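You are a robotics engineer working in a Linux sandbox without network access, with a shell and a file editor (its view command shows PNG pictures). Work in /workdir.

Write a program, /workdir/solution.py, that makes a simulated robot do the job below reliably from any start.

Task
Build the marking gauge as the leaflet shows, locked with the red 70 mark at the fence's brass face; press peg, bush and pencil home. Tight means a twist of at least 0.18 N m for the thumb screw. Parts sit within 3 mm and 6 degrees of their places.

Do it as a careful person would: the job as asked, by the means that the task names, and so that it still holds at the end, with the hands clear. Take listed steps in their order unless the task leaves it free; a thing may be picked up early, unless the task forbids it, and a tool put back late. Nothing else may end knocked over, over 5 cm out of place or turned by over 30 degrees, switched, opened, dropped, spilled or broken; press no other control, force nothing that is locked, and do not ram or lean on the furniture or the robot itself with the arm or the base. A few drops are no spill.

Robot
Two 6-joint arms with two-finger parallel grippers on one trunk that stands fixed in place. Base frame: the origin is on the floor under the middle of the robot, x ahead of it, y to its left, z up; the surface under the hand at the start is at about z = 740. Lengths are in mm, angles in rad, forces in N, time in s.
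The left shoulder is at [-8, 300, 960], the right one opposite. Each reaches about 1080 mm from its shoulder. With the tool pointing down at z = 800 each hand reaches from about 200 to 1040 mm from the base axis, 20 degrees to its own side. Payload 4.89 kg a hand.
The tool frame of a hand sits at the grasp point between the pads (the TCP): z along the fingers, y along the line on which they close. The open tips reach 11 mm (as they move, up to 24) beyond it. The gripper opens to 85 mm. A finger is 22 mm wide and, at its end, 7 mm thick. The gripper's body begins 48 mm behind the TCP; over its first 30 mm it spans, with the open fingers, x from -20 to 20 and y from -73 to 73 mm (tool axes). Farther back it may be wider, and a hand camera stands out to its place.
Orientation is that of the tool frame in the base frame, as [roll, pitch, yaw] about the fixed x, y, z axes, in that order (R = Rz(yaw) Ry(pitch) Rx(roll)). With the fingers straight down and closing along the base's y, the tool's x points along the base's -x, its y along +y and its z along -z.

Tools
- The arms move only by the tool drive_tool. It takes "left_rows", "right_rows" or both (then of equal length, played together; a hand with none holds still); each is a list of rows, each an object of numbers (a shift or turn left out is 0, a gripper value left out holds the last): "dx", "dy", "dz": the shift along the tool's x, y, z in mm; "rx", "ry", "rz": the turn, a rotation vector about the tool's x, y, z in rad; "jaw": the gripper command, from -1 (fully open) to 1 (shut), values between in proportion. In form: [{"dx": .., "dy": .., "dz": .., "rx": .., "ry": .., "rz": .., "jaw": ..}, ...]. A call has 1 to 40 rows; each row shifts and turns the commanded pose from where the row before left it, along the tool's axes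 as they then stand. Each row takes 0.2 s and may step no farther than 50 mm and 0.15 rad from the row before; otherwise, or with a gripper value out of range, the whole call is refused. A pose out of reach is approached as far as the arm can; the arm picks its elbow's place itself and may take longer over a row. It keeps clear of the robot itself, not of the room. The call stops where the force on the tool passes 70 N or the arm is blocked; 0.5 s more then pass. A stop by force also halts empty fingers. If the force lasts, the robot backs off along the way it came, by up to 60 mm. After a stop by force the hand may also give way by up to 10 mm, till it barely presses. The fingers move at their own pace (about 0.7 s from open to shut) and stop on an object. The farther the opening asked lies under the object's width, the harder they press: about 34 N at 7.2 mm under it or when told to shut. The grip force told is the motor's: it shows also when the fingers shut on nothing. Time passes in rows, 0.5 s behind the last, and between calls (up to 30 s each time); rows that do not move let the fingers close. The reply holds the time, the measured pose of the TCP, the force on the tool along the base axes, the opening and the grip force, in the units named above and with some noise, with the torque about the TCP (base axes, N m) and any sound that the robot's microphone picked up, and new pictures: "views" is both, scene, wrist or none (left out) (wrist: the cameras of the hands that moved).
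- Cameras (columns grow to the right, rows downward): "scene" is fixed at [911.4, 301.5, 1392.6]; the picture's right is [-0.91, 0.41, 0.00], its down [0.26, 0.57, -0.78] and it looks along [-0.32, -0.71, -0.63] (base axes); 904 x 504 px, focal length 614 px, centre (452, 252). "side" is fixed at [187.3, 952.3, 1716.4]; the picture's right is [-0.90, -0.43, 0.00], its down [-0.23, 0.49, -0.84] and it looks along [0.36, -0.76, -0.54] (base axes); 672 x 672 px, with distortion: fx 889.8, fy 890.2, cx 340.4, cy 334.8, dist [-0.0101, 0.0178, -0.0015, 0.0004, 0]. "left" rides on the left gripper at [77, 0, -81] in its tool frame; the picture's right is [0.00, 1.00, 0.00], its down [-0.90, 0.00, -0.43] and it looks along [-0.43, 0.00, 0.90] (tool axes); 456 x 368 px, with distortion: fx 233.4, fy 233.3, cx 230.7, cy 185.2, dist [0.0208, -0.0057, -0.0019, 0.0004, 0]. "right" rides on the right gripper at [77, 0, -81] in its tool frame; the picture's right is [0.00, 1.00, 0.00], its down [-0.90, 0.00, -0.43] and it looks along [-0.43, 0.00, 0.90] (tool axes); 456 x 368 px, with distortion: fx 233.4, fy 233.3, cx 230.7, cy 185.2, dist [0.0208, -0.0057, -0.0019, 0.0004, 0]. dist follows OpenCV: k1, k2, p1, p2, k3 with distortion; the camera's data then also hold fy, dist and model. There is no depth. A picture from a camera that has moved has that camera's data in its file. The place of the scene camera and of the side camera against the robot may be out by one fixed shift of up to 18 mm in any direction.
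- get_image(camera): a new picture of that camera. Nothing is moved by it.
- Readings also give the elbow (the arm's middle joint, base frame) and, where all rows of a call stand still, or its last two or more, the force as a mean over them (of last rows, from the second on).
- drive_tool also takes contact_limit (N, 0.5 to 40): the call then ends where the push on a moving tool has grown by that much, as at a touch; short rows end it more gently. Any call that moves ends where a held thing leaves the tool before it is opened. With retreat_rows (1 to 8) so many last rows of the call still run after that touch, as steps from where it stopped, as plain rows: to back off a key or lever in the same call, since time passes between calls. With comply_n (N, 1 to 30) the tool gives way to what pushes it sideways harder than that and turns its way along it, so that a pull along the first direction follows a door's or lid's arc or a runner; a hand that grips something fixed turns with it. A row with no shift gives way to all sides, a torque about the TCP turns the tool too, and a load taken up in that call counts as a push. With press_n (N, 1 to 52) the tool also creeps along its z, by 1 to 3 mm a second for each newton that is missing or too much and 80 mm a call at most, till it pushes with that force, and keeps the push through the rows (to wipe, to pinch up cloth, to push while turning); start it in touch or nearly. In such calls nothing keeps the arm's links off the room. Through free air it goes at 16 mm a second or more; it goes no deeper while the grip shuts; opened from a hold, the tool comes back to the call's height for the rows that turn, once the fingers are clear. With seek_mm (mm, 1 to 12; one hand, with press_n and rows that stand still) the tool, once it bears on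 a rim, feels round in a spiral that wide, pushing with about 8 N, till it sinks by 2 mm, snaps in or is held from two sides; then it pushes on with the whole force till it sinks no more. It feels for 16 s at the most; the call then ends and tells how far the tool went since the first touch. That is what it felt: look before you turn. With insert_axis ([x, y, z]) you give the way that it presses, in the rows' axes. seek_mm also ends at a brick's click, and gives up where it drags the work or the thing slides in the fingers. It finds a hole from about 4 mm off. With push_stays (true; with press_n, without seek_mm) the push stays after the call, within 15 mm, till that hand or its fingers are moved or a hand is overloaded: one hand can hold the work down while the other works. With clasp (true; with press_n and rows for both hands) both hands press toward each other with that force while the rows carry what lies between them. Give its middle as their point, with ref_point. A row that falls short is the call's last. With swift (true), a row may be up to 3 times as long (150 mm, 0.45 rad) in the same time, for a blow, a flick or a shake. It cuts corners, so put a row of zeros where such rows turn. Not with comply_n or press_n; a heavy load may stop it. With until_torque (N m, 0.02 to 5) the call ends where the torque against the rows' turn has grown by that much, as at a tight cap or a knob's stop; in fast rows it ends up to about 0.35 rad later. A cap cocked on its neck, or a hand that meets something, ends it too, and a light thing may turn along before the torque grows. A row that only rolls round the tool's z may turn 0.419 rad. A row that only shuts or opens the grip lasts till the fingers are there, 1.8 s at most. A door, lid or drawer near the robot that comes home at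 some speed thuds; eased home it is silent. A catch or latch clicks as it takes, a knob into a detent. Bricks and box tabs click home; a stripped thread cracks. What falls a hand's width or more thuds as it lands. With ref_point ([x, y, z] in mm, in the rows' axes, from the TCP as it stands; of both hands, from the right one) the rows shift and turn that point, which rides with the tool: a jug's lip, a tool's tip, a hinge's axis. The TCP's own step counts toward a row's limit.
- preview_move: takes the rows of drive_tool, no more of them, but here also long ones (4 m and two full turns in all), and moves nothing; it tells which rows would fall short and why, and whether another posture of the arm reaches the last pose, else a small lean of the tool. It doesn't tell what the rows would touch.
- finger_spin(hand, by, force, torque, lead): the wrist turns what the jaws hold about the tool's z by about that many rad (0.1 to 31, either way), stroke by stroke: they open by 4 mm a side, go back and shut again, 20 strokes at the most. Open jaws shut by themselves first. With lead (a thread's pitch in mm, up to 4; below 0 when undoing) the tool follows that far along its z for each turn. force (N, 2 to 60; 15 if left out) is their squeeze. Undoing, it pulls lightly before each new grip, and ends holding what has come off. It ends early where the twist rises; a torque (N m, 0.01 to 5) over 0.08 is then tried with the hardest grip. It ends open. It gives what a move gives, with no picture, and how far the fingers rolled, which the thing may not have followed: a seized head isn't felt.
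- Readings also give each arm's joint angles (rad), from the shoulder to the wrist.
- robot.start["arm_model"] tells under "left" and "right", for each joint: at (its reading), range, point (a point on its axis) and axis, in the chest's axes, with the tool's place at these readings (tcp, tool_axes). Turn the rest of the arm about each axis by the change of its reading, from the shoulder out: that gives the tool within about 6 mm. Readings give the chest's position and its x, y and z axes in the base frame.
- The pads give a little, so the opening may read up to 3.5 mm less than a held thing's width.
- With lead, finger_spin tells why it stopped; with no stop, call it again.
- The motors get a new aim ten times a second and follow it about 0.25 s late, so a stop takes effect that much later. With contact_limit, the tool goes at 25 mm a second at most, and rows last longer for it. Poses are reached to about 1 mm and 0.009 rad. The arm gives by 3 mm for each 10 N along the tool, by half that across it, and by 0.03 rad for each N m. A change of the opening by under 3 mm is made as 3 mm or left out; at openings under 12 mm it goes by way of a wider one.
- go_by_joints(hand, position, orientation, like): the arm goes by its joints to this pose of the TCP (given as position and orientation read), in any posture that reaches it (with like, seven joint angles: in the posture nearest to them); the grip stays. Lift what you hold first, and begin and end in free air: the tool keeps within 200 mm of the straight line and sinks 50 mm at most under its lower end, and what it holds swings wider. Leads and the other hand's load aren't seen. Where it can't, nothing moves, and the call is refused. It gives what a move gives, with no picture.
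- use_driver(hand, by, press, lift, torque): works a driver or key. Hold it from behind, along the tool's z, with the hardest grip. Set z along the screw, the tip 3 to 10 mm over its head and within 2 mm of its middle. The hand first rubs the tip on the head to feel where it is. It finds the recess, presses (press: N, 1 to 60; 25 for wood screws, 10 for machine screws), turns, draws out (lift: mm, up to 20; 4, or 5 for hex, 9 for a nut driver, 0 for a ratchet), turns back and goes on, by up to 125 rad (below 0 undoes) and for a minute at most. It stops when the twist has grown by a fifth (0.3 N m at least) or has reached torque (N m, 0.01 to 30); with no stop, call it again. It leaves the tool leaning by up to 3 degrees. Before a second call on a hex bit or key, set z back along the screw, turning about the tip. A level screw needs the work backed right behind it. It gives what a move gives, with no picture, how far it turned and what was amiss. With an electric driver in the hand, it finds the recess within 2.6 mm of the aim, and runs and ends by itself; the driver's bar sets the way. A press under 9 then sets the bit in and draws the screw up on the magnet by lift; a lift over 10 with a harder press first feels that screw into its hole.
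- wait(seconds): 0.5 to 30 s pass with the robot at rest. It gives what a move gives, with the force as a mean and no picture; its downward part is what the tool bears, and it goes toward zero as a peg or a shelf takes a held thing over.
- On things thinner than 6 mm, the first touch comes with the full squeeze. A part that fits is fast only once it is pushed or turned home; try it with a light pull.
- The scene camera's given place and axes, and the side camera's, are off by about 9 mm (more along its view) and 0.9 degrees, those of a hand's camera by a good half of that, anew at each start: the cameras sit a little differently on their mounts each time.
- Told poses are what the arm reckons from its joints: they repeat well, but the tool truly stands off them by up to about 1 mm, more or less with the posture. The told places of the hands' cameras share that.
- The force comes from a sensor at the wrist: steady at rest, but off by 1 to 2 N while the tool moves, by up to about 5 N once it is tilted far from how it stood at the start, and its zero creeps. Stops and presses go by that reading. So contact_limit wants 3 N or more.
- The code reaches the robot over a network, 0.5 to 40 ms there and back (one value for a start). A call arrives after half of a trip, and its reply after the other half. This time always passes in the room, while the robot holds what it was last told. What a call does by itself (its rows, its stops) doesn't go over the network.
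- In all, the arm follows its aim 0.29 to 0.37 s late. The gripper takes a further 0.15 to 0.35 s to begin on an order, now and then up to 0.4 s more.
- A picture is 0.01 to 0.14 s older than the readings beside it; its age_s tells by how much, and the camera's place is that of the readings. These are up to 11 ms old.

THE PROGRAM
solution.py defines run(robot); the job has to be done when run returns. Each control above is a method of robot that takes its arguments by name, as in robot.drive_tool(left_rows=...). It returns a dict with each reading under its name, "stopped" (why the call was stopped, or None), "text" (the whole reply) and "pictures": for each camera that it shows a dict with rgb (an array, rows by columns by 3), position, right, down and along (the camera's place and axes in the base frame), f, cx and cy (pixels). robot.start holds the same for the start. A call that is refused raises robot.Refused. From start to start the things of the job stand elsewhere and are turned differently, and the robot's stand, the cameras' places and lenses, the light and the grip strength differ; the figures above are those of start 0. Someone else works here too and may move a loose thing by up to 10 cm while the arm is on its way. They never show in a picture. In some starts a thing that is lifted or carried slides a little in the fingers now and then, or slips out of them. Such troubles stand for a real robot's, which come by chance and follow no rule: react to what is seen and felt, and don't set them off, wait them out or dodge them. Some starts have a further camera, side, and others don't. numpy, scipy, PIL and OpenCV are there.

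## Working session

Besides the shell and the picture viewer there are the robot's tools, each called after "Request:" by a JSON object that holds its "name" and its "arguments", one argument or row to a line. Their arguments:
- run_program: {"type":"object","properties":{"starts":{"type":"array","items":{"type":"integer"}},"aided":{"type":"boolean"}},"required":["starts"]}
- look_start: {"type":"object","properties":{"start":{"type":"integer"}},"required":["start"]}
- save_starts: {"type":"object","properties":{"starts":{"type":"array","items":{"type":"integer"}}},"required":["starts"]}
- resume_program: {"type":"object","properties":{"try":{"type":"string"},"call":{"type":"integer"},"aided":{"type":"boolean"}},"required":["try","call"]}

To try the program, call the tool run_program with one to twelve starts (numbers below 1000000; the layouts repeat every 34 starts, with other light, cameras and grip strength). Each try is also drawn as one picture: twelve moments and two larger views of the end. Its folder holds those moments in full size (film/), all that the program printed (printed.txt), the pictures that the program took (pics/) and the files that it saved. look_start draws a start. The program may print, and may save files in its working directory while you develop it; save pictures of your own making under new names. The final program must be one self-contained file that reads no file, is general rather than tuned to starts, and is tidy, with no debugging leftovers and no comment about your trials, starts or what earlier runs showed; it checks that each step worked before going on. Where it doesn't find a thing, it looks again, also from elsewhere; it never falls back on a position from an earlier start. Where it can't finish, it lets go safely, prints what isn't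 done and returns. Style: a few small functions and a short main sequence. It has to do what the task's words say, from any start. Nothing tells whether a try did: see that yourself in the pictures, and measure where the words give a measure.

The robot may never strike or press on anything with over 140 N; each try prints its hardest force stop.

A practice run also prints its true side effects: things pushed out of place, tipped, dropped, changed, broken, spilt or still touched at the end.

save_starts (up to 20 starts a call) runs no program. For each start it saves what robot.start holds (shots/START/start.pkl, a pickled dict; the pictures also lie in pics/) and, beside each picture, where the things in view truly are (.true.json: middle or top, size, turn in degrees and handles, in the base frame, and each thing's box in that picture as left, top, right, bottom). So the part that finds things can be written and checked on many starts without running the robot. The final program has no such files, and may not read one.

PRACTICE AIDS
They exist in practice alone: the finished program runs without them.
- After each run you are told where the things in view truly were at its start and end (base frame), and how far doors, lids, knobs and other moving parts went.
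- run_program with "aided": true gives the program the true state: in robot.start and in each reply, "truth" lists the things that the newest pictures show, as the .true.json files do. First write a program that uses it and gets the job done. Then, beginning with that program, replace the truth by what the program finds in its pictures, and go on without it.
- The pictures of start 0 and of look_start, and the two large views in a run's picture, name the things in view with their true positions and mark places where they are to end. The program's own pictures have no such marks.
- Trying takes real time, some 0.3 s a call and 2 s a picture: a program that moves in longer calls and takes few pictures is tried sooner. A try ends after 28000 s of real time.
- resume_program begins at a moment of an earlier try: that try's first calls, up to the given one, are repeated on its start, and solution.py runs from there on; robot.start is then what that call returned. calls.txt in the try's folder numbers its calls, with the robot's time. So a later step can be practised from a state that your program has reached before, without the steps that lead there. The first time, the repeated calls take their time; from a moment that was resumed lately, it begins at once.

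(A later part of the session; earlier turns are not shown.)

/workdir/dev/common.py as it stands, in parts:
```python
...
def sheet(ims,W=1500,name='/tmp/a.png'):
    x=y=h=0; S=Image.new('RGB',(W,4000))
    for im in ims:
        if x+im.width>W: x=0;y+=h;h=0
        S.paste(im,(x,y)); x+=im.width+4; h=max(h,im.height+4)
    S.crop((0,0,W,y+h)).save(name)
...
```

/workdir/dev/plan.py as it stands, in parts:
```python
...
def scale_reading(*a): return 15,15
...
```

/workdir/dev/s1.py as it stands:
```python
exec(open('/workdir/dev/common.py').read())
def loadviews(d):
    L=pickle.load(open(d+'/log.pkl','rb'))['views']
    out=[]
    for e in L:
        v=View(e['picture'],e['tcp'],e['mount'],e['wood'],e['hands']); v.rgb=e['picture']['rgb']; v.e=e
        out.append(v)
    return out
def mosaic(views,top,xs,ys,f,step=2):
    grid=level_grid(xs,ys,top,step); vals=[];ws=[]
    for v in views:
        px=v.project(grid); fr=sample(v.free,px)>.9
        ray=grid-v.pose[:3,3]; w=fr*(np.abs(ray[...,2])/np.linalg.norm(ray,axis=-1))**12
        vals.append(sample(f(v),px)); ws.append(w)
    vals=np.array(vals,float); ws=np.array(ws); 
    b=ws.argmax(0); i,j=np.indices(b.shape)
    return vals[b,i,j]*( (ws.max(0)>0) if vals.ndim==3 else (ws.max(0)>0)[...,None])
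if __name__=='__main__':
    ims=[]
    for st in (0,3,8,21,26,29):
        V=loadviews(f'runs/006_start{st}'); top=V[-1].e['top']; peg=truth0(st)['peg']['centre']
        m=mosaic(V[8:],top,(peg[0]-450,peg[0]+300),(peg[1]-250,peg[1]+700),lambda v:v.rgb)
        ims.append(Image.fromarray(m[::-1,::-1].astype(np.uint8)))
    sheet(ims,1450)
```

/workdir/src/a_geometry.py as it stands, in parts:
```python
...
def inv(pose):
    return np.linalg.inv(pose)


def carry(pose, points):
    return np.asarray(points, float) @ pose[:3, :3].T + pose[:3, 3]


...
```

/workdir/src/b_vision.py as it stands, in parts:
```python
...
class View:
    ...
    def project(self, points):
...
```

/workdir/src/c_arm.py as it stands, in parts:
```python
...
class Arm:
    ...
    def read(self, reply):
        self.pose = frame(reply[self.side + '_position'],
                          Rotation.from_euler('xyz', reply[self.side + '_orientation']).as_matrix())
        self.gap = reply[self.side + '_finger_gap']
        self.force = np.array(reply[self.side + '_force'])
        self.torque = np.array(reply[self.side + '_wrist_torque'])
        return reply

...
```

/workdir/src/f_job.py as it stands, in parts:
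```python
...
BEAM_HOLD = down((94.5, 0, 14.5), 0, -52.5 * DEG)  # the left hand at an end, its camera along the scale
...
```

Request:
{"name": "run_program", "arguments": {
  "starts": [31,33],
  "aided": true
}}

```text
start 31: the program ran to its end; ended at 576 s after 383 calls; force stops 0; side effects: none; picture: runs/029_start31/film.png
truly, at the start (base frame, mm): gauge fence middle [539.0, -399.0, 768.0], turned 81.0 degrees; gauge beam middle [755.0, -257.0, 749.0], turned 95.0 degrees; thumb screw middle [756.0, -392.0, 753.0], turned -15.0 degrees; stop peg middle [785.0, -553.0, 775.0], turned -90.0 degrees; pencil bush middle [581.0, -332.0, 750.0], turned -160.0 degrees; pencil stub middle [784.0, -510.0, 786.0], turned -90.0 degrees; handle knob middle [580.0, -10.0, 751.0], turned -90.0 degrees; orange nail tin middle [650.0, -48.0, 769.0], turned -113.0 degrees; yellow nail tin middle [650.0, 30.0, 769.0], turned -130.0 degrees; black nail tin middle [728.0, -48.0, 769.0], turned -79.0 degrees; white nail tin middle [728.0, 30.0, 769.0], turned -96.0 degrees
truly, at the end (base frame, mm): gauge fence middle [452.0, -230.0, 768.0], turned -89.0 degrees; gauge beam middle [452.0, -230.0, 767.0], turned -90.0 degrees; thumb screw middle [452.0, -230.0, 797.0], turned -31.0 degrees; stop peg middle [452.0, -145.0, 776.0], turned 15.0 degrees; pencil bush middle [452.0, -315.0, 773.0], turned 136.0 degrees; pencil stub middle [452.0, -315.0, 788.0], turned -70.0 degrees; handle knob middle [580.0, -10.0, 751.0], turned -90.0 degrees; orange nail tin middle [650.0, -48.0, 769.0], turned -113.0 degrees; yellow nail tin middle [650.0, 30.0, 769.0], turned -130.0 degrees; black nail tin middle [728.0, -48.0, 769.0], turned -79.0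 degrees; white nail tin middle [728.0, 30.0, 769.0], turned -96.0 degrees; blue nail tin middle [806.0, -48.0, 769.0], turned -45.0 degrees; red nail tin middle [806.0, 30.0, 769.0], turned -62.0 degrees; tote floor middle [660.0, 220.0, 747.0], turned -90.0 degrees; long divider middle [785.0, 190.0, 764.0], turned -90.0 degrees
Mishap: the fence is not where it was.

start 33: the program ran to its end; ended at 600 s after 418 calls; force stops 0; side effects: none; picture: runs/029_start33/film.png
truly, at the start (base frame, mm): gauge fence middle [594.0, -239.0, 768.0], turned 123.0 degrees; gauge beam middle [693.0, -222.0, 749.0], turned -106.0 degrees; thumb screw middle [617.0, -478.0, 753.0], turned -123.0 degrees; stop peg middle [735.0, -553.0, 775.0], turned -90.0 degrees; pencil bush middle [779.0, -571.0, 750.0], turned -101.0 degrees; pencil stub middle [734.0, -510.0, 786.0], turned -90.0 degrees; orange nail tin middle [600.0, -48.0, 769.0], turned -113.0 degrees; handle knob middle [530.0, -10.0, 751.0], turned -90.0 degrees; yellow nail tin middle [600.0, 30.0, 769.0], turned -130.0 degrees; black nail tin middle [678.0, -48.0, 769.0], turned -79.0 degrees; white nail tin middle [678.0, 30.0, 769.0], turned -96.0 degrees; blue nail tin middle [756.0, -48.0, 769.0], turned -45.0 degrees; red nail tin middle [756.0, 30.0, 769.0], turned -62.0 degrees; tote floor middle [610.0, 220.0, 747.0], turned -90.0 degrees
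truly, at the end (base frame, mm): gauge fence middle [404.0, -222.0, 768.0], turned 87.0 degrees; gauge beam middle [404.0, -221.0, 767.0], turned 87.0 degrees; thumb screw middle [404.0, -222.0, 797.0], turned 9.0 degrees; stop peg middle [735.0, -553.0, 775.0], turned -90.0 degrees; pencil bush middle [779.0, -571.0, 750.0], turned -101.0 degrees; pencil stub middle [734.0, -510.0, 786.0], turned -90.0 degrees; handle knob middle [530.0, -10.0, 751.0], turned -90.0 degrees; orange nail tin middle [600.0, -48.0, 769.0], turned -113.0 degrees; yellow nail tin middle [600.0, 30.0, 769.0], turned -130.0 degrees; black nail tin middle [678.0, -48.0, 769.0], turned -79.0 degrees; white nail tin middle [678.0, 30.0, 769.0], turned -96.0 degrees; blue nail tin middle [756.0, -48.0, 769.0], turned -45.0 degrees; red nail tin middle [756.0, 30.0, 769.0], turned -62.0 degrees; tote floor middle [610.0, 220.0, 747.0], turned -90.0 degrees; long divider middle [735.0, 190.0, 764.0], turned -90.0 degrees
Mishap: the red mark is not seen.
Mishap: the red mark is not seen.
Mishap: the screw is not in its hole.
Mishap: the screw does not get tight.
Mishap: the red mark is not seen.
Mishap: the red mark is not seen.
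Not done: thumb screw tight at the mark; peg; turning the gauge; bush; pencil
```

```bash
cd /workdir; cut -c1-260 runs/029_start31/notes.txt
```

```text
[0 t0] STEP finding the parts
[51 t77] found fence [ 539.  -399.   767.9] yaw 81.2 tilt 0.0 [0.91]
[51 t77] found beam [ 754.8 -257.7  749.4] yaw 94.7 tilt 0.0 [0.98]
[51 t77] found screw [ 756.8 -393.   752.9] yaw -15.2 tilt 90.0 [0.96, 0.0]
[51 t77] found bush [ 581.1 -332.4  749.6] yaw -163.1 tilt 81.0 [0.8, 0.0]
[51 t77] STATE step0 saved at call 51
[51 t77] STEP beam through the fence
[51 t77] take fence hold [-0.   0.  14.5] width 65 along [  0.  -0. -10.]
[54 t91] spot right fence [ 538.2 -398.5  767.9] yaw 81.6 tilt 0.0 0.01 moved [-0.8  0.4  0. ]
[54 t91]    TRUE fence [596.0, -454.0, 768.0] 85.0 0 {'foot_top_z': [740.0, 796.0]}
[54 t91] TROUBLE the fence is not where it was
[59 t97] found fence [ 595.3 -454.8  767.9] yaw -94.8 tilt 0.0 [0.91, 0.0]
[59 t97] take fence hold [ 0.   0.  14.5] width 65 along [  0.  -0. -10.]
[62 t102] spot right fence [ 595.6 -455.3  767.9] yaw 84.8 tilt 0.0 0.8 moved [ 0.3 -0.5 -0. ]
[62 t102]    TRUE fence [596.0, -454.0, 768.0] 85.0 0 {'foot_top_z': [740.0, 796.0]}
[66 t108]     drive_tool right {'contact_limit': 8} [595.5, -455.4, 782.5] F [0.0, 0.2, 0.5] M [-0.01, 0.02, 0.02] gap 79.2 
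[67 t110] gripped right 65.9 of 65 [-0.2  0.2  0.6]
[71 t118]     drive_tool right {'contact_limit': 4} [455.8, -229.0, 782.9] F [-0.3, 0.5, 0.6] M [-0.03, 0.02, 0.0] gap 65.9 stopped in row 8 (right hand): TOUCH
[73 t121] take beam hold [ 0.   0.  17.9] width 22 along [ -0.  -0. -10.]
[76 t125] spot right beam [ 755.6 -257.5  749.4] yaw 94.8 tilt 0.0 0.94 moved [ 0.8  0.2 -0. ]
[76 t125]    TRUE beam [755.0, -257.0, 749.0] 95.0 0 {'foot_top_z': [740.0, 759.0]}
[82 t132]     drive_tool right {'contact_limit': 8} [756.2, -256.6, 766.8] F [0.1, 0.2, 0.8] M [-0.02, 0.02, 0.01] gap 36.3 
[84 t134] gripped right 21.8 of 22 [-0.1  0.1  0.9]
[88 t144]     drive_tool right {'contact_limit': 4} [454.1, -90.0, 767.3] F [0.0, 0.3, 0.2] M [0.0, -0.03, -0.02] gap 21.8 stopped in row 8 (right hand): TOUCH
[90 t147] take fence hold [0.  0.  9.5] width 65 along [  0.   0. -10.]
[93 t151] spot right fence [ 456.1 -229.1  767.9] yaw 88.9 tilt 0.0 0.8 moved [ 1.8  0.9 -0. ]
[93 t151]    TRUE fence [456.0, -228.0, 768.0] 90.0 0 {'foot_top_z': [740.0, 796.0]}
[96 t155]     drive_tool right {'contact_limit': 8} [456.4, -228.6, 777.5] F [-0.6, 0.6, 0.5] M [-0.06, -0.08, 0.04] gap 79.2 
[99 t159] gripped right 65.9 of 65 [-0.2  0.1  0.2]
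[99 t159] take beam hold [94.5  0.  14.5] width 22 along [-0.  -7.9 -6.1]
[102 t165] spot left beam [453.5 -89.8 749.4] yaw 89.8 tilt 0.0 0.95 moved [-0.8  0.2  0. ]
[102 t165]    TRUE beam [454.0, -90.0, 749.0] 90.0 0 {'foot_top_z': [740.0, 759.0]}
[104 t168]     drive_tool left {'contact_limit': 8} [454.2, 4.5, 763.9] F [0.7, -0.3, -1.2] M [-0.12, 0.06, -0.06] gap 36.3 
[105 t169] gripped left 21.8 of 22 [ 0.4 -0.5 -1.3]
[111 t175] slot [ 456.  -229.1  766.9] seen [ 455.6 -229.4  766.9] end [ 457.  -207.7  766.2] seen [ 456.7 -207.8  766.2]
[111 t175]    TRUE fence [456.0, -228.0, 768.0] 90.0 0 {'foot_top_z': [740.0, 796.0]}
[111 t175]    TRUE beam [459.0, -108.0, 766.0] 89.0 0 {'foot_top_z': [756.0, 776.0]}
[117 t183]     drive_tool left {'contact_limit': 10} [458.4, -29.6, 781.2] F [0.7, -0.7, -2.0] M [-0.04, 0.04, -0.01] gap 21.8 
[118 t188]     drive_tool left {'contact_limit': 20} [456.8, -134.9, 782.0] F [1.4, -0.6, -1.1] M [-0.05, 0.01, 0.03] gap 21.8 
[119 t188] inserted; face 15.0 [ 1.4 -0.6 -1.1] [-1.2 -0.4  1. ]
[119 t188]    TRUE fence [456.0, -228.0, 768.0] 90.0 0 {'foot_top_z': [740.0, 796.0]}
[119 t188]    TRUE beam [456.0, -229.0, 768.0] 89.0 0 {'foot_top_z': [758.0, 777.0]}
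[121 t191] STATE step1 saved at call 121
[121 t191] STEP thumb screw tight at the mark
[122 t191] take screw hold [-15.3   0.   16.8] width 26 along [ 4.8 -1.3 -8.7]
[125 t197] spot right screw [ 756.1 -392.9  752.9] yaw -14.2 tilt 90.0 0.89 moved [-0.7 -0.  -0. ]
[125 t197]    TRUE screw [756.0, -392.0, 753.0] -15.0 90 {'foot_top_z': [740.0, 766.0]}
[130 t203]     drive_tool right {'contact_limit': 8} [731.7, -385.9, 768.3] F [-0.6, -0.8, 0.7] M [0.13, 0.0, 0.08] gap 40.2 
[135 t209] gripped right 26.1 of 26 [-0.6 -1.1  0.9]
[144 t219] over hole [ 456.1 -229.5  823.7] yaw 92.6 tilt 0.2 beam [ 455.8 -229.2  767.9] yaw 89.0 tilt 0.1
[144 t219]    TRUE screw [456.0, -229.0, 823.0] 0.0 1 {'foot_top_z': [803.0, 843.0]}
[144 t219]    TRUE beam [455.0, -229.0, 768.0] 89.0 0 {'foot_top_z': [758.0, 777.0]}
[144 t219]    TRUE fence [455.0, -228.0, 768.0] 89.0 0 {'foot_top_z': [740.0, 796.0]}
[145 t222]     drive_tool right {'contact_limit': 5} [472.1, -229.1, 828.1] F [0.1, 0.7, 1.0] M [0.0, -0.16, 0.08] gap 26.1 
[145 t222] in -12.904478676235954 26.1
[148 t225] slid 0.0
[154 t237]     drive_tool right {'contact_limit': 8} [455.7, -228.8, 835.8] F [-0.3, 0.3, 0.8] M [-0.04, -0.03, 0.01] gap 41.0 
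[159 t243] gripped right 26.1 of 26 [-0.6 -0.3  0.8]
[162 t249]     drive_tool right {'until_torque': 0.1} [455.9, -229.0, 834.0] F [-2.1, -0.7, 1.0] M [-0.17, -0.05, 0.03] gap 26.1 
[167 t258]     drive_tool right {'until_torque': 0.1} [455.6, -228.8, 833.2] F [-0.8, 0.7, 0.3] M [-0.07, -0.06, 0.03] gap 26.1 
[172 t267]     drive_tool right {'until_torque': 0.1} [455.7, -229.1, 832.8] F [-2.6, 1.4, 0.8] M [-0.03, 0.0, 0.04] gap 26.1 
[177 t276]     drive_tool right {'until_torque': 0.1} [455.8, -228.9, 832.0] F [-1.6, 0.7, 0.8] M [-0.1, -0.09, 0.02] gap 26.1 
[182 t286]     drive_tool right {'until_torque': 0.1} [455.7, -229.0, 831.5] F [-2.2, 0.2, 0.6] M [0.01, -0.16, 0.02] gap 25.7 
[187 t295]     drive_tool right {'until_torque': 0.1} [455.5, -228.8, 830.7] F [-2.1, -0.1, 0.3] M [0.05, -0.15, 0.01] gap 25.7 
[192 t304]     drive_tool right {'until_torque': 0.1} [455.7, -228.8, 829.9] F [-2.1, 1.3, 1.0] M [0.02, 0.02, 0.06] gap 25.7 
[197 t313]     drive_tool right {'until_torque': 0.1} [455.5, -228.6, 829.5] F [-0.8, 1.1, 0.2] M [-0.08, -0.08, 0.06] gap 26.1 
[202 t321]     drive_tool right {'until_torque': 0.1} [456.4, -228.8, 829.5] F [0.4, -0.5, 1.7] M [0.08, -0.06, -0.05] gap 26.1 stopped in row 3 (right hand): the torque grew by the amount asked; the commanded pose is now the measured one
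[207 t327] face 16.0 mark None
[209 t328] face 15.75 mark None
[211 t329] face 14.5 mark 16.419341739651937
[213 t330] face 14.25 mark 16.419341739651937
[215 t332] face 13.75 mark 16.419341739651937
[217 t333] face 13.5 mark 16.419341739651937
[219 t334] face 14.0 mark 16.419341739651937
[221 t335] face 14.25 mark 16.419341739651937
[223 t346]     drive_tool right {'until_torque': 0.12} [456.1, -229.3, 829.8] F [-0.6, -0.4, 0.6] M [-0.02, -0.15, -0.05] gap 26.1 stopped in row 29 (right hand): the torque grew by the amount asked; the commanded pose is now the measured one
[224 t348] twist -0.01 -7.990136927385634
[226 t350] twist 0.19999999999999998 -7.567382700323457
[228 t352] twist 0.25 -7.026183235748956
[230 t355] twist 0.22 -6.56069743318038
[232 t357] twist 0.3 -6.083347806606554
[233 t357] locked 30.0 off -0.16934173965193722
[233 t357]    TRUE fence [455.0, -229.0, 768.0] 87.0 0 {'foot_top_z': [740.0, 796.0]}
[233 t357]    TRUE beam [455.0, -230.0, 767.0] 88.0 0 {'foot_top_z': [757.0, 777.0]}
[233 t357]    TRUE screw [455.0, -229.0, 796.0] 143.0 0 {'foot_top_z': [776.0, 816.0]}
[235 t360] STATE step2 saved at call 235
[235 t360] STEP peg
[239 t364] spot right beam [ 454.7 -230.7  767.9] yaw 88.6 tilt 0.1 0.93 moved [-1.1 -1.6 -0. ]
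[239 t364]    TRUE beam [456.0, -230.0, 767.0] 89.0 0 {'foot_top_z': [757.0, 777.0]}
[239 t364] take peg hold [-0.9  1.6 29. ] width 14 along [ 0.7 -1.1 -9.9]
[242 t371] spot right peg [ 785.9 -554.7  774.9] yaw -22.4 tilt 0.0 0.81 moved [ 1.6 -1.5 -0. ]
[242 t371]    TRUE peg [785.0, -553.0, 775.0] -90.0 0 {'foot_top_z': [760.0, 790.0]}
[248 t378]     drive_tool right {'contact_limit': 8} [785.2, -552.6, 804.9] F [-0.8, 0.3, 0.9] M [-0.06, -0.07, 0.02] gap 28.5 
[250 t381] gripped right 14.0 of 14 [-0.9  0.1  1.3]
[258 t391] over hole [ 452.5 -315.5  800.8] yaw 134.2 tilt 0.4 beam [ 454.7 -230.7  767.9] yaw 88.6 tilt 0.1
[258 t391]    TRUE peg [453.0, -314.0, 801.0] -166.0 1 {'foot_top_z': [786.0, 816.0]}
[258 t391]    TRUE beam [456.0, -230.0, 767.0] 89.0 0 {'foot_top_z': [757.0, 777.0]}
[258 t391]    TRUE fence [456.0, -229.0, 768.0] 88.0 0 {'foot_top_z': [740.0, 796.0]}
[259 t393]     drive_tool right {'contact_limit': 5} [453.7, -314.6, 821.2] F [-0.5, 0.1, 1.0] M [-0.02, -0.12, 0.02] gap 14.0 stopped in row 7 (right hand): TOUCH
[259 t393] on the rim -1.3022213662957256
[260 t398]     drive_tool right {'press_n': 8, 'insert_axis': [-0.13, -0.01, 0.99], 'seek_mm': 5} [453.8, -315.8, 809.6] F [-0.1, -0.4, 1.7] M [0.02, -0.11, 0.0] gap 14.0 the right tool went since the first touch: [0.3, -1.0, -11.4] | stopped in row 3 (right h
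[260 t398] in -12.902811141420898 14.0
[269 t411]     drive_tool right {'contact_limit': 4} [453.5, -316.6, 818.6] F [-0.4, -0.5, 2.0] M [0.1, -0.01, 0.03] gap 0.0 stopped in row 14 (right hand): TOUCH
[269 t411] touch 3.1310156123155366
[270 t414]     drive_tool right {'press_n': 30, 'insert_axis': [0.0, -0.0, 1.0]} [454.3, -318.3, 805.1] F [-2.8, -5.9, 23.2] M [-0.09, 0.14, 0.03] gap 0.0 heard: snap
[270 t414]    TRUE peg [455.0, -316.0, 766.0] -166.0 4 {'foot_top_z': [751.0, 782.0]}
[270 t414]    TRUE beam [456.0, -231.0, 768.0] 89.0 7 {'foot_top_z': [747.0, 790.0]}
[273 t418] STATE step3 saved at call 273
[273 t418] STEP turning the gauge
[278 t427]     drive_tool right {'contact_limit': 8} [455.2, -230.8, 830.6] F [-0.7, 0.2, 0.5] M [-0.04, -0.09, 0.01] gap 40.2 
[283 t433] gripped right 26.1 of 26 [-2.  -3.6  1.5]
[288 t440] spot left beam [ 452.2 -228.6  767.9] yaw -90.1 tilt 0.1 0.69 moved [-2.5  2.1 -0. ]
[288 t440]    TRUE beam [453.0, -229.0, 768.0] -90.0 1 {'foot_top_z': [757.0, 778.0]}
[291 t444]     drive_tool left {'contact_limit': 8} [453.0, -133.7, 781.4] F [0.3, -0.8, -0.6] M [-0.01, 0.03, -0.02] gap 36.3 
[296 t450] gripped left 21.8 of 22 [ 0.6 -0.8 -0.9]
[298 t452] STATE step4 saved at call 298
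[298 t452] STEP bush
[302 t457] spot right beam [ 451.6 -230.1  767.9] yaw -90.1 tilt 0.1 0.74 moved [-3.1  0.6 -0. ]
[302 t457]    TRUE beam [452.0, -230.0, 767.0] -90.0 0 {'foot_top_z': [757.0, 777.0]}
[302 t457] take bush hold [-12.3   0.   24. ] width 21 along [-5.8 -1.8 -7.9]
[305 t460] spot right bush [ 579.8 -332.6  749.6] yaw -161.1 tilt 81.0 0.71 moved [-1.4 -0.  -0. ]
[305 t460]    TRUE bush [581.0, -332.0, 750.0] -160.0 80 {'foot_top_z': [737.0, 762.0]}
[311 t468]     drive_tool right {'contact_limit': 8} [603.7, -324.6, 765.4] F [-0.2, 0.3, 1.4] M [-0.01, -0.15, 0.04] gap 35.5 
[316 t473] gripped right 20.7 of 21 [ 0.4 -0.7  1.8]
[325 t485] over hole [ 451.1 -314.8  799.9] yaw -101.0 tilt 0.1 beam [ 451.6 -230.1  767.9] yaw -90.1 tilt 0.1
[325 t485]    TRUE bush [451.0, -315.0, 801.0] 135.0 1 {'foot_top_z': [786.0, 816.0]}
[325 t485]    TRUE beam [452.0, -230.0, 767.0] -90.0 0 {'foot_top_z': [757.0, 777.0]}
[325 t485]    TRUE fence [452.0, -230.0, 768.0] -90.0 0 {'foot_top_z': [740.0, 796.0]}
[326 t488]     drive_tool right {'contact_limit': 5} [443.2, -306.5, 810.6] F [-0.9, -1.4, 1.9] M [0.3, 0.07, 0.17] gap 20.7 
[326 t488] in -9.528948338332384 20.7
[335 t504]     drive_tool right {'contact_limit': 4} [452.0, -314.7, 811.5] F [0.0, 0.1, 1.8] M [0.02, -0.02, 0.02] gap 0.0 stopped in row 16 (right hand): TOUCH
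[335 t504] touch -0.9687244333163108
[336 t507]     drive_tool right {'press_n': 30, 'insert_axis': [-0.0, -0.0, 1.0]} [453.1, -316.4, 806.0] F [-4.5, -4.8, 28.2] M [0.12, 0.0, 0.09] gap 0.0 heard: snap
[336 t507]    TRUE bush [453.0, -316.0, 767.0] 136.0 3 {'foot_top_z': [752.0, 783.0]}
[336 t507]    TRUE beam [453.0, -231.0, 768.0] -90.0 4 {'foot_top_z': [752.0, 784.0]}
[340 t512] STATE step5 saved at call 340
[340 t512] STEP pencil
[344 t517] spot right beam [ 451.  -230.1  767.9] yaw -89.8 tilt 0.1 0.67 moved [-0.5 -0.  -0. ]
[344 t517]    TRUE beam [452.0, -230.0, 767.0] -90.0 0 {'foot_top_z': [757.0, 777.0]}
[344 t517] take pencil hold [ 0.  -0.  53.1] width 10 along [  0.   0. -10.]
[347 t522] spot right pencil [ 782.8 -510.4  785.9] yaw -19.0 tilt 0.0 0.83 moved [-1.4  0.8 -0. ]
[347 t522]    TRUE pencil [784.0, -510.0, 786.0] -90.0 1 {'foot_top_z': [744.0, 828.0]}
[353 t529]     drive_tool right {'contact_limit': 8} [782.8, -510.8, 829.2] F [-0.5, -0.4, 0.9] M [0.04, -0.06, 0.01] gap 24.2 
[356 t532] gripped right 10.1 of 10 [-0.8 -1.   0.7]
[364 t542] over hole [ 451.6 -315.1  838.8] yaw 12.8 tilt 0.2 beam [ 451.  -230.1  767.9] yaw -89.8 tilt 0.1
[364 t542]    TRUE pencil [453.0, -315.0, 839.0] -75.0 1 {'foot_top_z': [797.0, 881.0]}
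[364 t542]    TRUE beam [452.0, -230.0, 767.0] -90.0 0 {'foot_top_z': [757.0, 777.0]}
[364 t542]    TRUE fence [452.0, -230.0, 768.0] -89.0 0 {'foot_top_z': [740.0, 796.0]}
[365 t547]     drive_tool right {'contact_limit': 5} [452.1, -315.2, 845.4] F [-2.1, 1.2, 0.9] M [0.0, 0.02, 0.03] gap 10.1 
[365 t547] in -27.903781020624933 10.1
[374 t562]     drive_tool right {'contact_limit': 4} [452.2, -315.5, 854.8] F [-0.8, -0.4, 1.8] M [0.07, -0.11, 0.02] gap 0.0 stopped in row 16 (right hand): TOUCH
[374 t562] touch -1.1689801862158902
[375 t565]     drive_tool right {'press_n': 30, 'insert_axis': [0.0, 0.0, 1.0]} [453.2, -316.7, 849.1] F [-2.8, -5.3, 26.9] M [-0.06, -0.07, -0.01] gap 0.0 heard: snap
[375 t565]    TRUE pencil [453.0, -316.0, 784.0] -69.0 1 {'foot_top_z': [742.0, 826.0]}
[375 t565]    TRUE beam [452.0, -230.0, 768.0] -90.0 3 {'foot_top_z': [752.0, 783.0]}
[377 t568] STATE step6 saved at call 377
[383 t576] real 625.3910019397736
```

View /workdir/runs/029_start31/film.png

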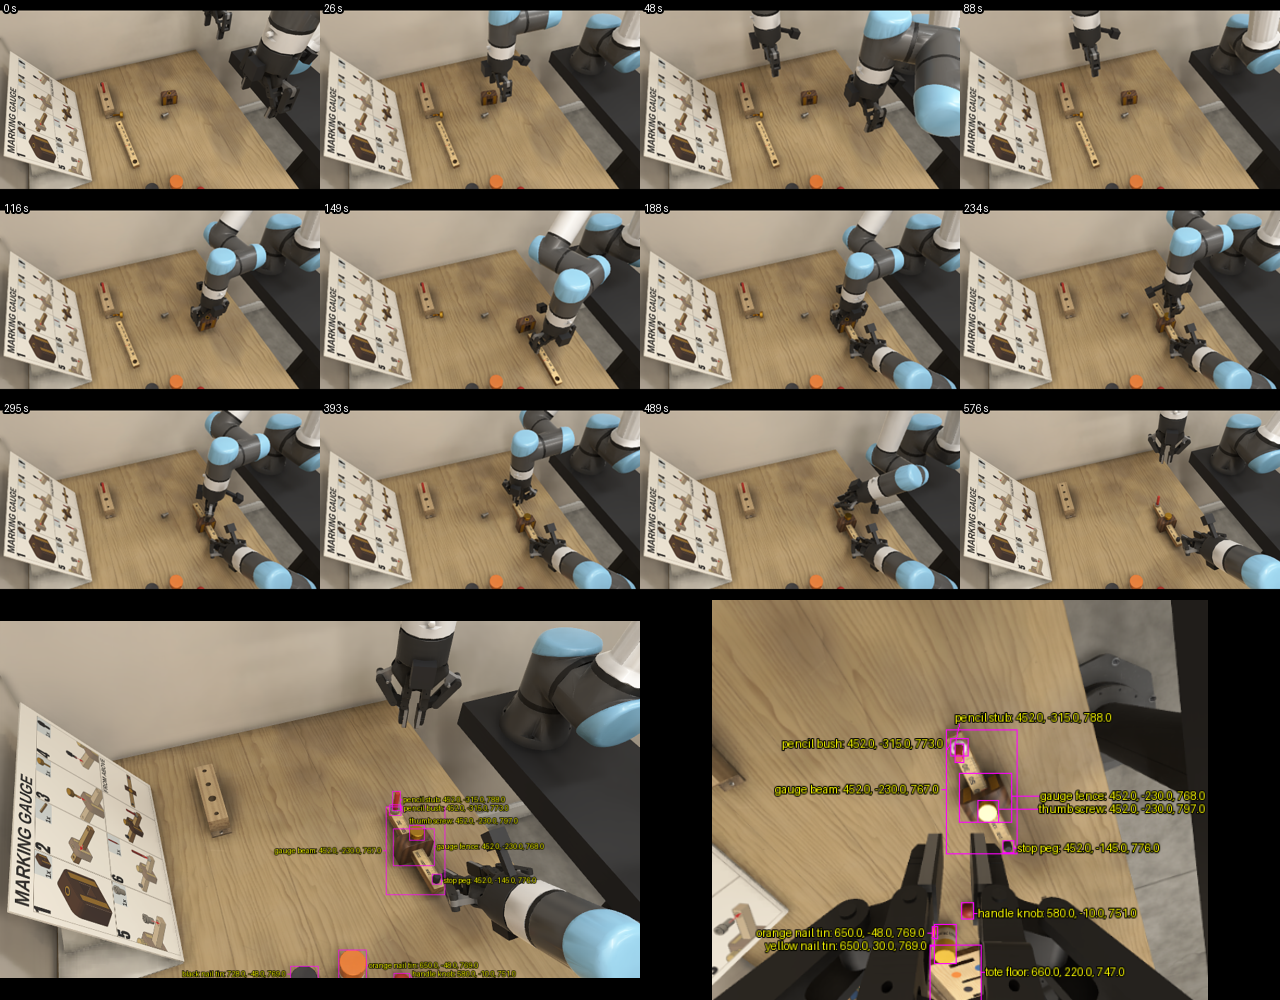

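```bash
cd /workdir && grep -v "until_torque': 0.1}.*gap [0-9.]* $" runs/029_start33/notes.txt | cut -c1-220 | sed -n 1,130p; cat dev/v.py
```

```text
[0 t0] STEP finding the parts
[51 t77] found fence [ 595.2 -239.5  768.1] yaw 121.6 tilt 0.0 [0.85]
[51 t77] found beam [ 693.7 -221.7  749.6] yaw -105.6 tilt 0.0 [0.98]
[51 t77] found screw [ 617.6 -478.   753.1] yaw -123.4 tilt 90.0 [0.95, 0.0]
[51 t77] found bush [ 779.5 -571.2  749.8] yaw -101.9 tilt 81.0 [0.86, 0.0]
[51 t77] STATE step0 saved at call 51
[51 t77] STEP beam through the fence
[51 t77] take fence hold [-0.   0.  14.5] width 65 along [ -0.  -0. -10.]
[54 t92] spot right fence [ 595.3 -239.5  768.1] yaw 124.3 tilt 0.0 0.81 moved [ 0.1 -0.  -0. ]
[54 t92]    TRUE fence [594.0, -239.0, 768.0] 123.0 0 {'foot_top_z': [740.0, 796.0]}
[60 t98]     drive_tool right {'contact_limit': 8} [594.9, -240.1, 783.4] F [-0.2, 0.3, 0.1] M [-0.04, -0.04, 0.02] gap 79.2 
[65 t104] gripped right 66.3 of 65 [-0.1  0.3  0.4]
[69 t111]     drive_tool right {'contact_limit': 4} [404.5, -230.5, 782.9] F [0.1, 0.0, 0.2] M [0.03, -0.03, 0.01] gap 66.3 stopped in row 8 (right hand): TOUCH
[71 t114] take beam hold [-0.   0.  17.9] width 22 along [ -0.   0. -10.]
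[74 t122] spot right beam [ 693.7 -222.1  749.6] yaw -105.5 tilt 0.0 0.94 moved [-0.  -0.4 -0. ]
[74 t122]    TRUE beam [693.0, -222.0, 749.0] -106.0 0 {'foot_top_z': [740.0, 759.0]}
[79 t128]     drive_tool right {'contact_limit': 8} [693.4, -222.4, 766.6] F [-0.2, 0.1, 0.1] M [-0.02, -0.04, 0.02] gap 36.3 
[81 t130] gripped right 21.9 of 22 [-0.3 -0.3  0.2]
[85 t143]     drive_tool right {'contact_limit': 4} [406.3, -89.0, 768.2] F [0.5, -0.2, 0.3] M [-0.05, 0.05, 0.04] gap 21.9 stopped in row 9 (right hand): TOUCH
[87 t146] take fence hold [0.  0.  9.5] width 65 along [  0.   0. -10.]
[90 t150] spot right fence [ 404.6 -229.9  768.1] yaw 87.7 tilt 0.0 0.82 moved [-0.6  0.1 -0. ]
[90 t150]    TRUE fence [404.0, -230.0, 768.0] 89.0 0 {'foot_top_z': [740.0, 796.0]}
[92 t152]     drive_tool right {'contact_limit': 8} [405.4, -229.8, 777.5] F [0.4, -0.1, 0.0] M [0.02, 0.06, 0.02] gap 79.5 
[97 t158] gripped right 66.0 of 65 [-0.4 -0.1  0. ]
[97 t158] take beam hold [94.5  0.  14.5] width 22 along [-0.  -7.9 -6.1]
[100 t164] spot left beam [405.8 -87.8 749.6] yaw 89.7 tilt 0.0 0.95 moved [0.5 2.2 0. ]
[100 t164]    TRUE beam [406.0, -89.0, 749.0] 90.0 0 {'foot_top_z': [740.0, 759.0]}
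[104 t169]     drive_tool left {'contact_limit': 8} [406.0, 6.5, 764.4] F [-1.0, 0.0, -1.2] M [-0.14, -0.02, -0.02] gap 35.7 
[105 t171] gripped left 21.9 of 22 [-1.   0.  -1.6]
[111 t177] slot [ 404.9 -229.9  768.6] seen [ 404.5 -228.8  768.6] end [ 405.6 -208.3  768.5] seen [ 405.5 -208.6  768.5]
[111 t177]    TRUE fence [404.0, -230.0, 768.0] 88.0 0 {'foot_top_z': [740.0, 796.0]}
[111 t177]    TRUE beam [409.0, -109.0, 768.0] 88.0 0 {'foot_top_z': [759.0, 778.0]}
[117 t184]     drive_tool left {'contact_limit': 10} [411.7, -27.8, 783.0] F [-0.9, 0.0, -1.8] M [-0.11, -0.03, -0.04] gap 21.9 
[118 t190]     drive_tool left {'contact_limit': 20} [407.3, -133.6, 782.8] F [1.8, 0.4, -2.6] M [-0.11, 0.04, 0.06] gap 21.9 
[119 t190] inserted; face 12.75 [ 1.8  0.4 -2.6] [-1.7 -0.9 -0.2]
[119 t190]    TRUE fence [404.0, -230.0, 768.0] 88.0 0 {'foot_top_z': [740.0, 796.0]}
[119 t190]    TRUE beam [404.0, -229.0, 768.0] 88.0 0 {'foot_top_z': [758.0, 778.0]}
[121 t192] STATE step1 saved at call 121
[121 t192] STEP thumb screw tight at the mark
[122 t192] take screw hold [-12.5  -0.   20.5] width 26 along [-3.9 -5.9 -7.1]
[125 t196] spot right screw [ 617.2 -478.5  753.1] yaw -123.1 tilt 90.0 0.9 moved [-0.4 -0.4 -0. ]
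[125 t196]    TRUE screw [617.0, -478.0, 753.0] -123.0 90 {'foot_top_z': [740.0, 766.0]}
[131 t203]     drive_tool right {'contact_limit': 8} [632.6, -453.8, 765.6] F [0.8, -0.5, -2.2] M [-0.12, 0.2, -0.04] gap 40.5 
[135 t208] gripped right 26.1 of 26 [ 0.8 -0.3 -2.5]
[144 t220] over hole [ 405.5 -229.9  824.5] yaw -3.8 tilt 0.5 beam [ 404.7 -230.1  768.2] yaw 87.6 tilt 0.3
[144 t220]    TRUE screw [406.0, -231.0, 825.0] 147.0 1 {'foot_top_z': [805.0, 845.0]}
[144 t220]    TRUE beam [403.0, -228.0, 768.0] 88.0 0 {'foot_top_z': [758.0, 777.0]}
[144 t220]    TRUE fence [403.0, -231.0, 768.0] 88.0 0 {'foot_top_z': [740.0, 796.0]}
[145 t222]     drive_tool right {'contact_limit': 5} [394.1, -223.1, 843.6] F [1.0, -0.8, 0.2] M [0.03, -0.1, 0.07] gap 26.1 stopped in row 7 (right hand): TOUCH
[145 t222] on the rim -0.7450238161731022
[146 t236]     drive_tool right {'press_n': 8, 'insert_axis': [0.71, -0.0, 0.7], 'seek_mm': 5} [389.4, -222.1, 829.6] F [0.6, -1.2, 0.4] M [-0.01, -0.08, 0.07] gap 26.1 the right tool went since the first touch: [-4.8, 0
[146 t236] in -14.783409476282031 26.1
[149 t239] slid -1.0
[153 t250]     drive_tool right {'contact_limit': 8} [404.5, -230.9, 834.9] F [0.1, -0.5, -0.1] M [0.07, 0.0, 0.01] gap 40.8 
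[158 t256] gripped right 26.1 of 26 [ 0.5 -0.3  0.2]
[196 t325]     drive_tool right {'until_torque': 0.1} [404.2, -230.5, 829.0] F [0.2, -1.2, 0.0] M [-0.02, -0.09, -0.05] gap 25.5 stopped in row 9 (right hand): the torque grew by the amount asked; the commanded pose is n
[201 t331] face 13.0 mark 15.588816092689015
[203 t332] face 13.5 mark 15.588816092689015
[205 t333] face 14.0 mark 15.588816092689015
[207 t334] face 13.75 mark 15.588816092689015
[209 t336] face 14.75 mark 15.588816092689015
[211 t336] face 14.5 mark 15.588816092689015
[213 t347]     drive_tool right {'until_torque': 0.12} [403.2, -232.3, 829.6] F [-0.1, -0.4, 0.3] M [-0.02, -0.03, -0.01] gap 25.5 stopped in row 26 (right hand): the torque grew by the amount asked; the commanded pose i
[214 t348] twist 0.049999999999999996 -9.41295702026989
[216 t350] twist 0.3 -9.006680225410912
[217 t350] locked 30.0 off 1.1611839073109849
[217 t350]    TRUE fence [402.0, -233.0, 768.0] 85.0 1 {'foot_top_z': [740.0, 797.0]}
[217 t350]    TRUE beam [402.0, -236.0, 767.0] 87.0 1 {'foot_top_z': [757.0, 778.0]}
[217 t350]    TRUE screw [402.0, -233.0, 797.0] -60.0 1 {'foot_top_z': [776.0, 817.0]}
[219 t352] face 17.25 mark None
[221 t353] face 17.0 mark None
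[223 t355] face 16.5 mark None
[226 t360] TROUBLE the red mark is not seen
[230 t366]     drive_tool right {'contact_limit': 8} [405.3, -230.2, 837.1] F [-0.2, 1.4, 4.7] M [0.16, 0.01, 0.02] gap 39.9 
[235 t371] gripped right 25.5 of 26 [ 0.5 15.8  1.6]
[238 t377]     drive_tool right {'until_torque': 0.1} [404.4, -230.8, 833.7] F [1.9, -2.7, -0.3] M [0.0, 0.05, -0.04] gap 25.5 stopped in row 5 (right hand): the torque grew by the amount asked; the commanded pose is now
[243 t382] face 12.75 mark 15.670271233647886
[245 t382] face 12.75 mark 15.670271233647886
[247 t384] face 12.75 mark 15.670271233647886
[249 t385] face 13.25 mark 15.670271233647886
[251 t386] face 13.5 mark 15.670271233647886
[253 t387] face 14.5 mark 15.670271233647886
[255 t397]     drive_tool right {'until_torque': 0.12} [403.4, -231.4, 833.9] F [0.2, -0.6, -0.1] M [0.05, -0.01, -0.02] gap 26.1 stopped in row 30 (right hand): the torque grew by the amount asked; the commanded pose is
[256 t398] twist 0.0 -7.595583257899856
[258 t401] twist 0.12000000000000001 -7.1570219533369
[260 t403] twist 0.2 -6.684138566981721
[262 t405] twist 0.22 -6.190521457716468
[264 t408] twist 0.29 -5.7220276530367284
[265 t408] locked 28.999999999999996 off 1.5797287663521136
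[265 t408]    TRUE fence [402.0, -232.0, 769.0] 85.0 2 {'foot_top_z': [740.0, 798.0]}
[265 t408]    TRUE beam [402.0, -235.0, 768.0] 87.0 1 {'foot_top_z': [757.0, 779.0]}
[265 t408]    TRUE screw [402.0, -231.0, 797.0] -60.0 2 {'foot_top_z': [777.0, 818.0]}
[267 t409] face 17.25 mark None
[269 t411] face 17.0 mark None
[271 t412] face 17.25 mark None
[274 t417] TROUBLE the red mark is not seen
[279 t424]     drive_tool right {'contact_limit': 8} [404.2, -231.0, 838.6] F [0.0, 0.0, 0.9] M [-0.02, -0.02, 0.01] gap 39.6 stopped in row 5 (right hand): TOUCH
[280 t426] TROUBLE the screw is not in its hole
[284 t432] found screw [ 402.7 -221.1  801.4] yaw 16.6 tilt 0.5 [0.51, 0.84]
[285 t432] take screw hold [ 0.1  0.1 18.7] width 26 along [ -0.   0. -10.]
[288 t436] spot right screw [ 401.  -221.1  801.4] yaw 17.8 tilt 0.5 0.83 moved [-1.7  0.  -0. ]
[288 t436]    TRUE screw [403.0, -220.0, 797.0] 28.0 0 {'foot_top_z': [776.0, 817.0]}
[292 t440]     drive_tool right {'contact_limit': 8} [400.4, -221.2, 827.8] F [-0.2, 0.3, 0.1] M [-0.04, -0.03, 0.01] gap 39.6 
[297 t446] gripped right 25.5 of 26 [ 0.  -1.   0.2]
[305 t452] over hole [ 404.3 -231.4  824.2] yaw -15.8 tilt 0.2 beam [ 404.6 -231.1  768.2] yaw 87.6 tilt 0.3
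[305 t452]    TRUE screw [407.0, -232.0, 817.0] 25.0 6 {'foot_top_z': [795.0, 839.0]}
[305 t452]    TRUE beam [406.0, -228.0, 787.0] 89.0 7 {'foot_top_z': [765.0, 809.0]}
[305 t452]    TRUE fence [406.0, -235.0, 789.0] 87.0 6 {'foot_top_z': [759.0, 818.0]}
[306 t455]     drive_tool right {'contact_limit': 5} [405.2, -233.3, 840.4] F [-0.9, -0.1, -2.0] M [0.04, -0.1, -0.01] gap 25.5 stopped in row 9 (right hand): TOUCH
[306 t455] on the rim -2.4841200007322186
[307 t463]     drive_tool right {'press_n': 8, 'insert_axis': [0.0, -0.0, 1.0], 'seek_mm': 5} [404.3, -239.7, 831.5] F [-0.4, 0.0, -0.6] M [-0.04, -0.1, 0.0] gap 25.5 the right tool went since the first touch: [-1.1, -6.
[307 t463] in -11.367984609837208 25.5
[310 t466] slid -13.0
[318 t479]     drive_tool right {'contact_limit': 8} [404.6, -236.4, 835.2] F [-0.2, 0.4, 0.1] M [-0.05, -0.01, 0.02] gap 39.6 
[320 t481] gripped right 25.5 of 26 [-0.4 -1.5  0.1]
[323 t485]     drive_tool right {'until_torque': 0.1} [404.4, -236.7, 834.9] F [0.2, 0.5, 0.1] M [0.02, -0.09, -0.04] gap 25.5 stopped in row 3 (right hand): the torque grew by the amount asked; the commanded pose is now
[328 t490] face 3.25 mark 10.679213543887121
[330 t492] face 3.25 mark 10.679213543887121
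[332 t493] face 3.0 mark 10.679213543887121
[334 t495] face 3.75 mark 10.679213543887121
[336 t496] face 9.5 mark 10.679213543887121
[338 t497] face 11.25 mark 10.679213543887121
[340 t506]     drive_tool right {'until_torque': 0.12} [405.9, -240.7, 837.4] F [0.4, -0.9, -0.6] M [0.03, 0.1, -0.03] gap 25.5 stopped in row 20 (right hand): the torque grew by the amount asked; the commanded pose is n
[341 t508] twist 0.01 -11.803186814963906
[343 t510] twist 0.06 -11.302682172352856
[345 t512] twist 0.07 -10.78276561176056
[347 t514] twist 0.06 -10.32530475186614
[349 t517] twist 0.07 -9.769409994696554
[351 t519] twist 0.09000000000000001 -9.318622931371102
[353 t521] twist 0.06 -8.741584540223522
# usage: v.py run n1 n2 ... [mask]  -> views by call number (nearest)
__name__='x'
exec(open('/workdir/dev/s1.py').read())
V=loadviews('runs/'+sys.argv[1]); a=sys.argv[2:]
mask='mask' in a; sc=2 if 'big' in a else 1
ns=[int(x) for x in a if x.lstrip('-').isdigit()]
if not ns: print([(v.e['n'],v.e['side'][0]) for v in V])
ims=[]
for n in ns:
    v=V[n] if n<0 else min(V,key=lambda v:abs(v.e['n']-n))
    rgb=v.rgb.copy()
    if mask: rgb[v.free<.5,0]=160
    im=Image.fromarray(rgb).resize((456*sc,368*sc),Image.BICUBIC); ImageDraw.Draw(im).text((4,4),f"{v.e['n']} {v.e['side']}",fill=(255,0,0)); ims.append(im)
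if ims: sheet(ims,min(len(ims)*460*sc,1840 if sc==2 else 1380))
```

```bash
cd /workdir && cat > dev/e1.py <<'EOF'
__name__='x'
exec(open('/workdir/dev/s1.py').read())
V=loadviews('runs/'+sys.argv[1]); lo,hi=map(int,sys.argv[2:4]); ims=[]
for v in V:
    if lo<=v.e['n']<=hi and v.e['side']=='left':
        t=v.e['truth']; g=lambda n:(t[n]['centre'],t[n]['yaw'],t[n]['tilt']) if n in t else None
        beam=v.e['tool']@inv(BEAM_HOLD)
        print(v.e['n'],v.e['tool'][:3,3],scale_reading(v,beam),g('gauge fence'),g('gauge beam'),g('thumb screw'))
        c=v.project(carry(beam,(15,0,9.5))); im=Image.fromarray(v.rgb).crop((int(c[0]-45),int(c[1]-70),int(c[0]+45),int(c[1]+30))).resize((360,400),Image.BICUBIC); ImageDraw.Draw(im).text((4,4),str(v.e['n']),fill=(255,0,0)); ims.append(im)
sheet(ims,1460)
EOF
python3 dev/e1.py 029_start31 119 234; cp /tmp/a.png /tmp/b.png;  python3 dev/e1.py 029_start33 119 224
```

```text
119 [ 456.8 -134.9  782. ] (np.float64(15.75), None) ([456.0, -228.0, 768.0], 90.0, 0) ([456.0, -229.0, 768.0], 89.0, 0) ([756.0, -392.0, 753.0], -15.0, 90)
122 [ 456.7 -135.   782. ] (np.float64(15.75), None) ([456.0, -228.0, 768.0], 89.0, 0) ([455.0, -229.0, 768.0], 89.0, 0) ([756.0, -392.0, 753.0], -15.0, 90)
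143 [ 456.7 -135.   782. ] (np.float64(15.75), None) ([455.0, -228.0, 768.0], 89.0, 0) ([455.0, -229.0, 768.0], 89.0, 0) ([456.0, -229.0, 823.0], 0.0, 1)
148 [ 456.7 -135.   781.9] (np.float64(15.75), None) ([456.0, -229.0, 768.0], 89.0, 0) ([455.0, -229.0, 768.0], 89.0, 0) ([456.0, -229.0, 802.0], -1.0, 0)
207 [ 457.1 -134.9  781.4] (np.float64(16.0), None) ([455.0, -229.0, 768.0], 88.0, 0) ([455.0, -229.0, 767.0], 89.0, 0) ([455.0, -229.0, 797.0], -141.0, 0)
209 [ 456.9 -132.1  781.3] (np.float64(15.75), None) ([455.0, -226.0, 768.0], 89.0, 0) ([455.0, -226.0, 767.0], 89.0, 0) ([455.0, -226.0, 797.0], -141.0, 0)
211 [ 456.5 -129.1  781.5] (np.float64(14.5), np.float64(16.419341739651937)) ([455.0, -224.0, 768.0], 89.0, 1) ([455.0, -223.0, 767.0], 89.0, 0) ([455.0, -224.0, 797.0], -140.0, 1)
213 [ 456.8 -129.4  781.7] (np.float64(14.25), np.float64(16.22903497228018)) ([455.0, -225.0, 768.0], 89.0, 1) ([455.0, -224.0, 767.0], 89.0, 0) ([455.0, -225.0, 797.0], -140.0, 1)
215 [ 456.8 -130.   781.9] (np.float64(13.75), np.float64(15.929724580401817)) ([456.0, -225.0, 768.0], 89.0, 1) ([455.0, -224.0, 767.0], 89.0, 0) ([456.0, -226.0, 797.0], -140.0, 1)
217 [ 456.7 -131.6  781.8] (np.float64(13.5), np.float64(15.716810782690311)) ([455.0, -227.0, 768.0], 89.0, 0) ([455.0, -226.0, 767.0], 89.0, 0) ([455.0, -227.0, 797.0], -141.0, 0)
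219 [ 457.2 -133.3  781.6] (np.float64(14.0), np.float64(16.05036836252016)) ([456.0, -229.0, 768.0], 89.0, 0) ([456.0, -228.0, 767.0], 89.0, 0) ([456.0, -229.0, 796.0], -141.0, 0)
221 [ 457.2 -134.8  781.8] (np.float64(14.25), np.float64(16.205509427763424)) ([456.0, -230.0, 768.0], 89.0, 0) ([456.0, -229.0, 767.0], 89.0, 0) ([456.0, -230.0, 797.0], -141.0, 0)
233 [ 457.2 -135.8  781.7] (np.float64(16.25), None) ([455.0, -229.0, 768.0], 87.0, 0) ([455.0, -230.0, 767.0], 88.0, 0) ([455.0, -229.0, 796.0], 143.0, 0)
119 [ 407.3 -133.6  782.8] (np.float64(13.5), np.float64(15.773269276384784)) ([404.0, -230.0, 768.0], 88.0, 0) ([404.0, -229.0, 768.0], 88.0, 0) ([617.0, -478.0, 753.0], -123.0, 90)
122 [ 406.6 -133.5  782.9] (np.float64(13.75), np.float64(15.849958290377343)) ([402.0, -231.0, 768.0], 88.0, 0) ([403.0, -229.0, 768.0], 88.0, 0) ([617.0, -478.0, 753.0], -123.0, 90)
143 [ 406.7 -133.1  782.8] (np.float64(13.0), np.float64(15.58756371046494)) ([403.0, -231.0, 768.0], 88.0, 0) ([403.0, -228.0, 768.0], 88.0, 0) ([406.0, -231.0, 825.0], 147.0, 1)
149 [ 406.7 -133.1  782.8] (np.float64(12.75), np.float64(15.36711773178236)) ([402.0, -231.0, 768.0], 88.0, 0) ([403.0, -228.0, 768.0], 88.0, 0) ([402.0, -231.0, 802.0], 147.0, 0)
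201 [ 407.4 -133.7  782.6] (np.float64(13.0), np.float64(15.588816092689015)) ([404.0, -231.0, 768.0], 88.0, 0) ([404.0, -229.0, 767.0], 88.0, 0) ([404.0, -231.0, 796.0], 8.0, 0)
203 [ 407.5 -135.2  782.3] (np.float64(13.5), np.float64(15.75543975750329)) ([404.0, -232.0, 768.0], 88.0, 0) ([404.0, -230.0, 767.0], 88.0, 0) ([404.0, -232.0, 797.0], 8.0, 0)
205 [ 407.5 -136.8  782.4] (np.float64(14.0), np.float64(16.04780730238783)) ([404.0, -233.0, 768.0], 88.0, 0) ([404.0, -232.0, 767.0], 88.0, 0) ([404.0, -233.0, 797.0], 8.0, 0)
207 [ 407.6 -137.8  782.1] (np.float64(13.75), np.float64(15.880391534247321)) ([403.0, -234.0, 768.0], 88.0, 1) ([404.0, -233.0, 767.0], 88.0, 0) ([403.0, -234.0, 797.0], 8.0, 1)
209 [ 407.2 -138.8  782.1] (np.float64(14.75), None) ([403.0, -234.0, 768.0], 87.0, 1) ([403.0, -234.0, 767.0], 88.0, 0) ([403.0, -234.0, 797.0], 8.0, 1)
211 [ 407.4 -139.6  782. ] (np.float64(14.5), None) ([403.0, -235.0, 768.0], 87.0, 1) ([403.0, -235.0, 767.0], 88.0, 0) ([403.0, -235.0, 797.0], 8.0, 1)
217 [ 406.9 -141.3  781.9] (np.float64(16.75), None) ([402.0, -233.0, 768.0], 85.0, 1) ([402.0, -236.0, 767.0], 87.0, 1) ([402.0, -233.0, 797.0], -60.0, 1)
219 [ 406.9 -141.3  782. ] (np.float64(17.25), None) ([403.0, -233.0, 768.0], 87.0, 1) ([403.0, -236.0, 767.0], 88.0, 1) ([403.0, -233.0, 797.0], 8.0, 1)
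221 [ 407.3 -138.8  781.8] (np.float64(17.0), None) ([403.0, -231.0, 768.0], 87.0, 0) ([403.0, -234.0, 767.0], 87.0, 0) ([403.0, -231.0, 796.0], 8.0, 0)
223 [ 407.4 -135.4  782.7] (np.float64(16.5), None) ([403.0, -228.0, 768.0], 87.0, 1) ([403.0, -230.0, 767.0], 88.0, 0) ([403.0, -229.0, 797.0], 8.0, 1)
```

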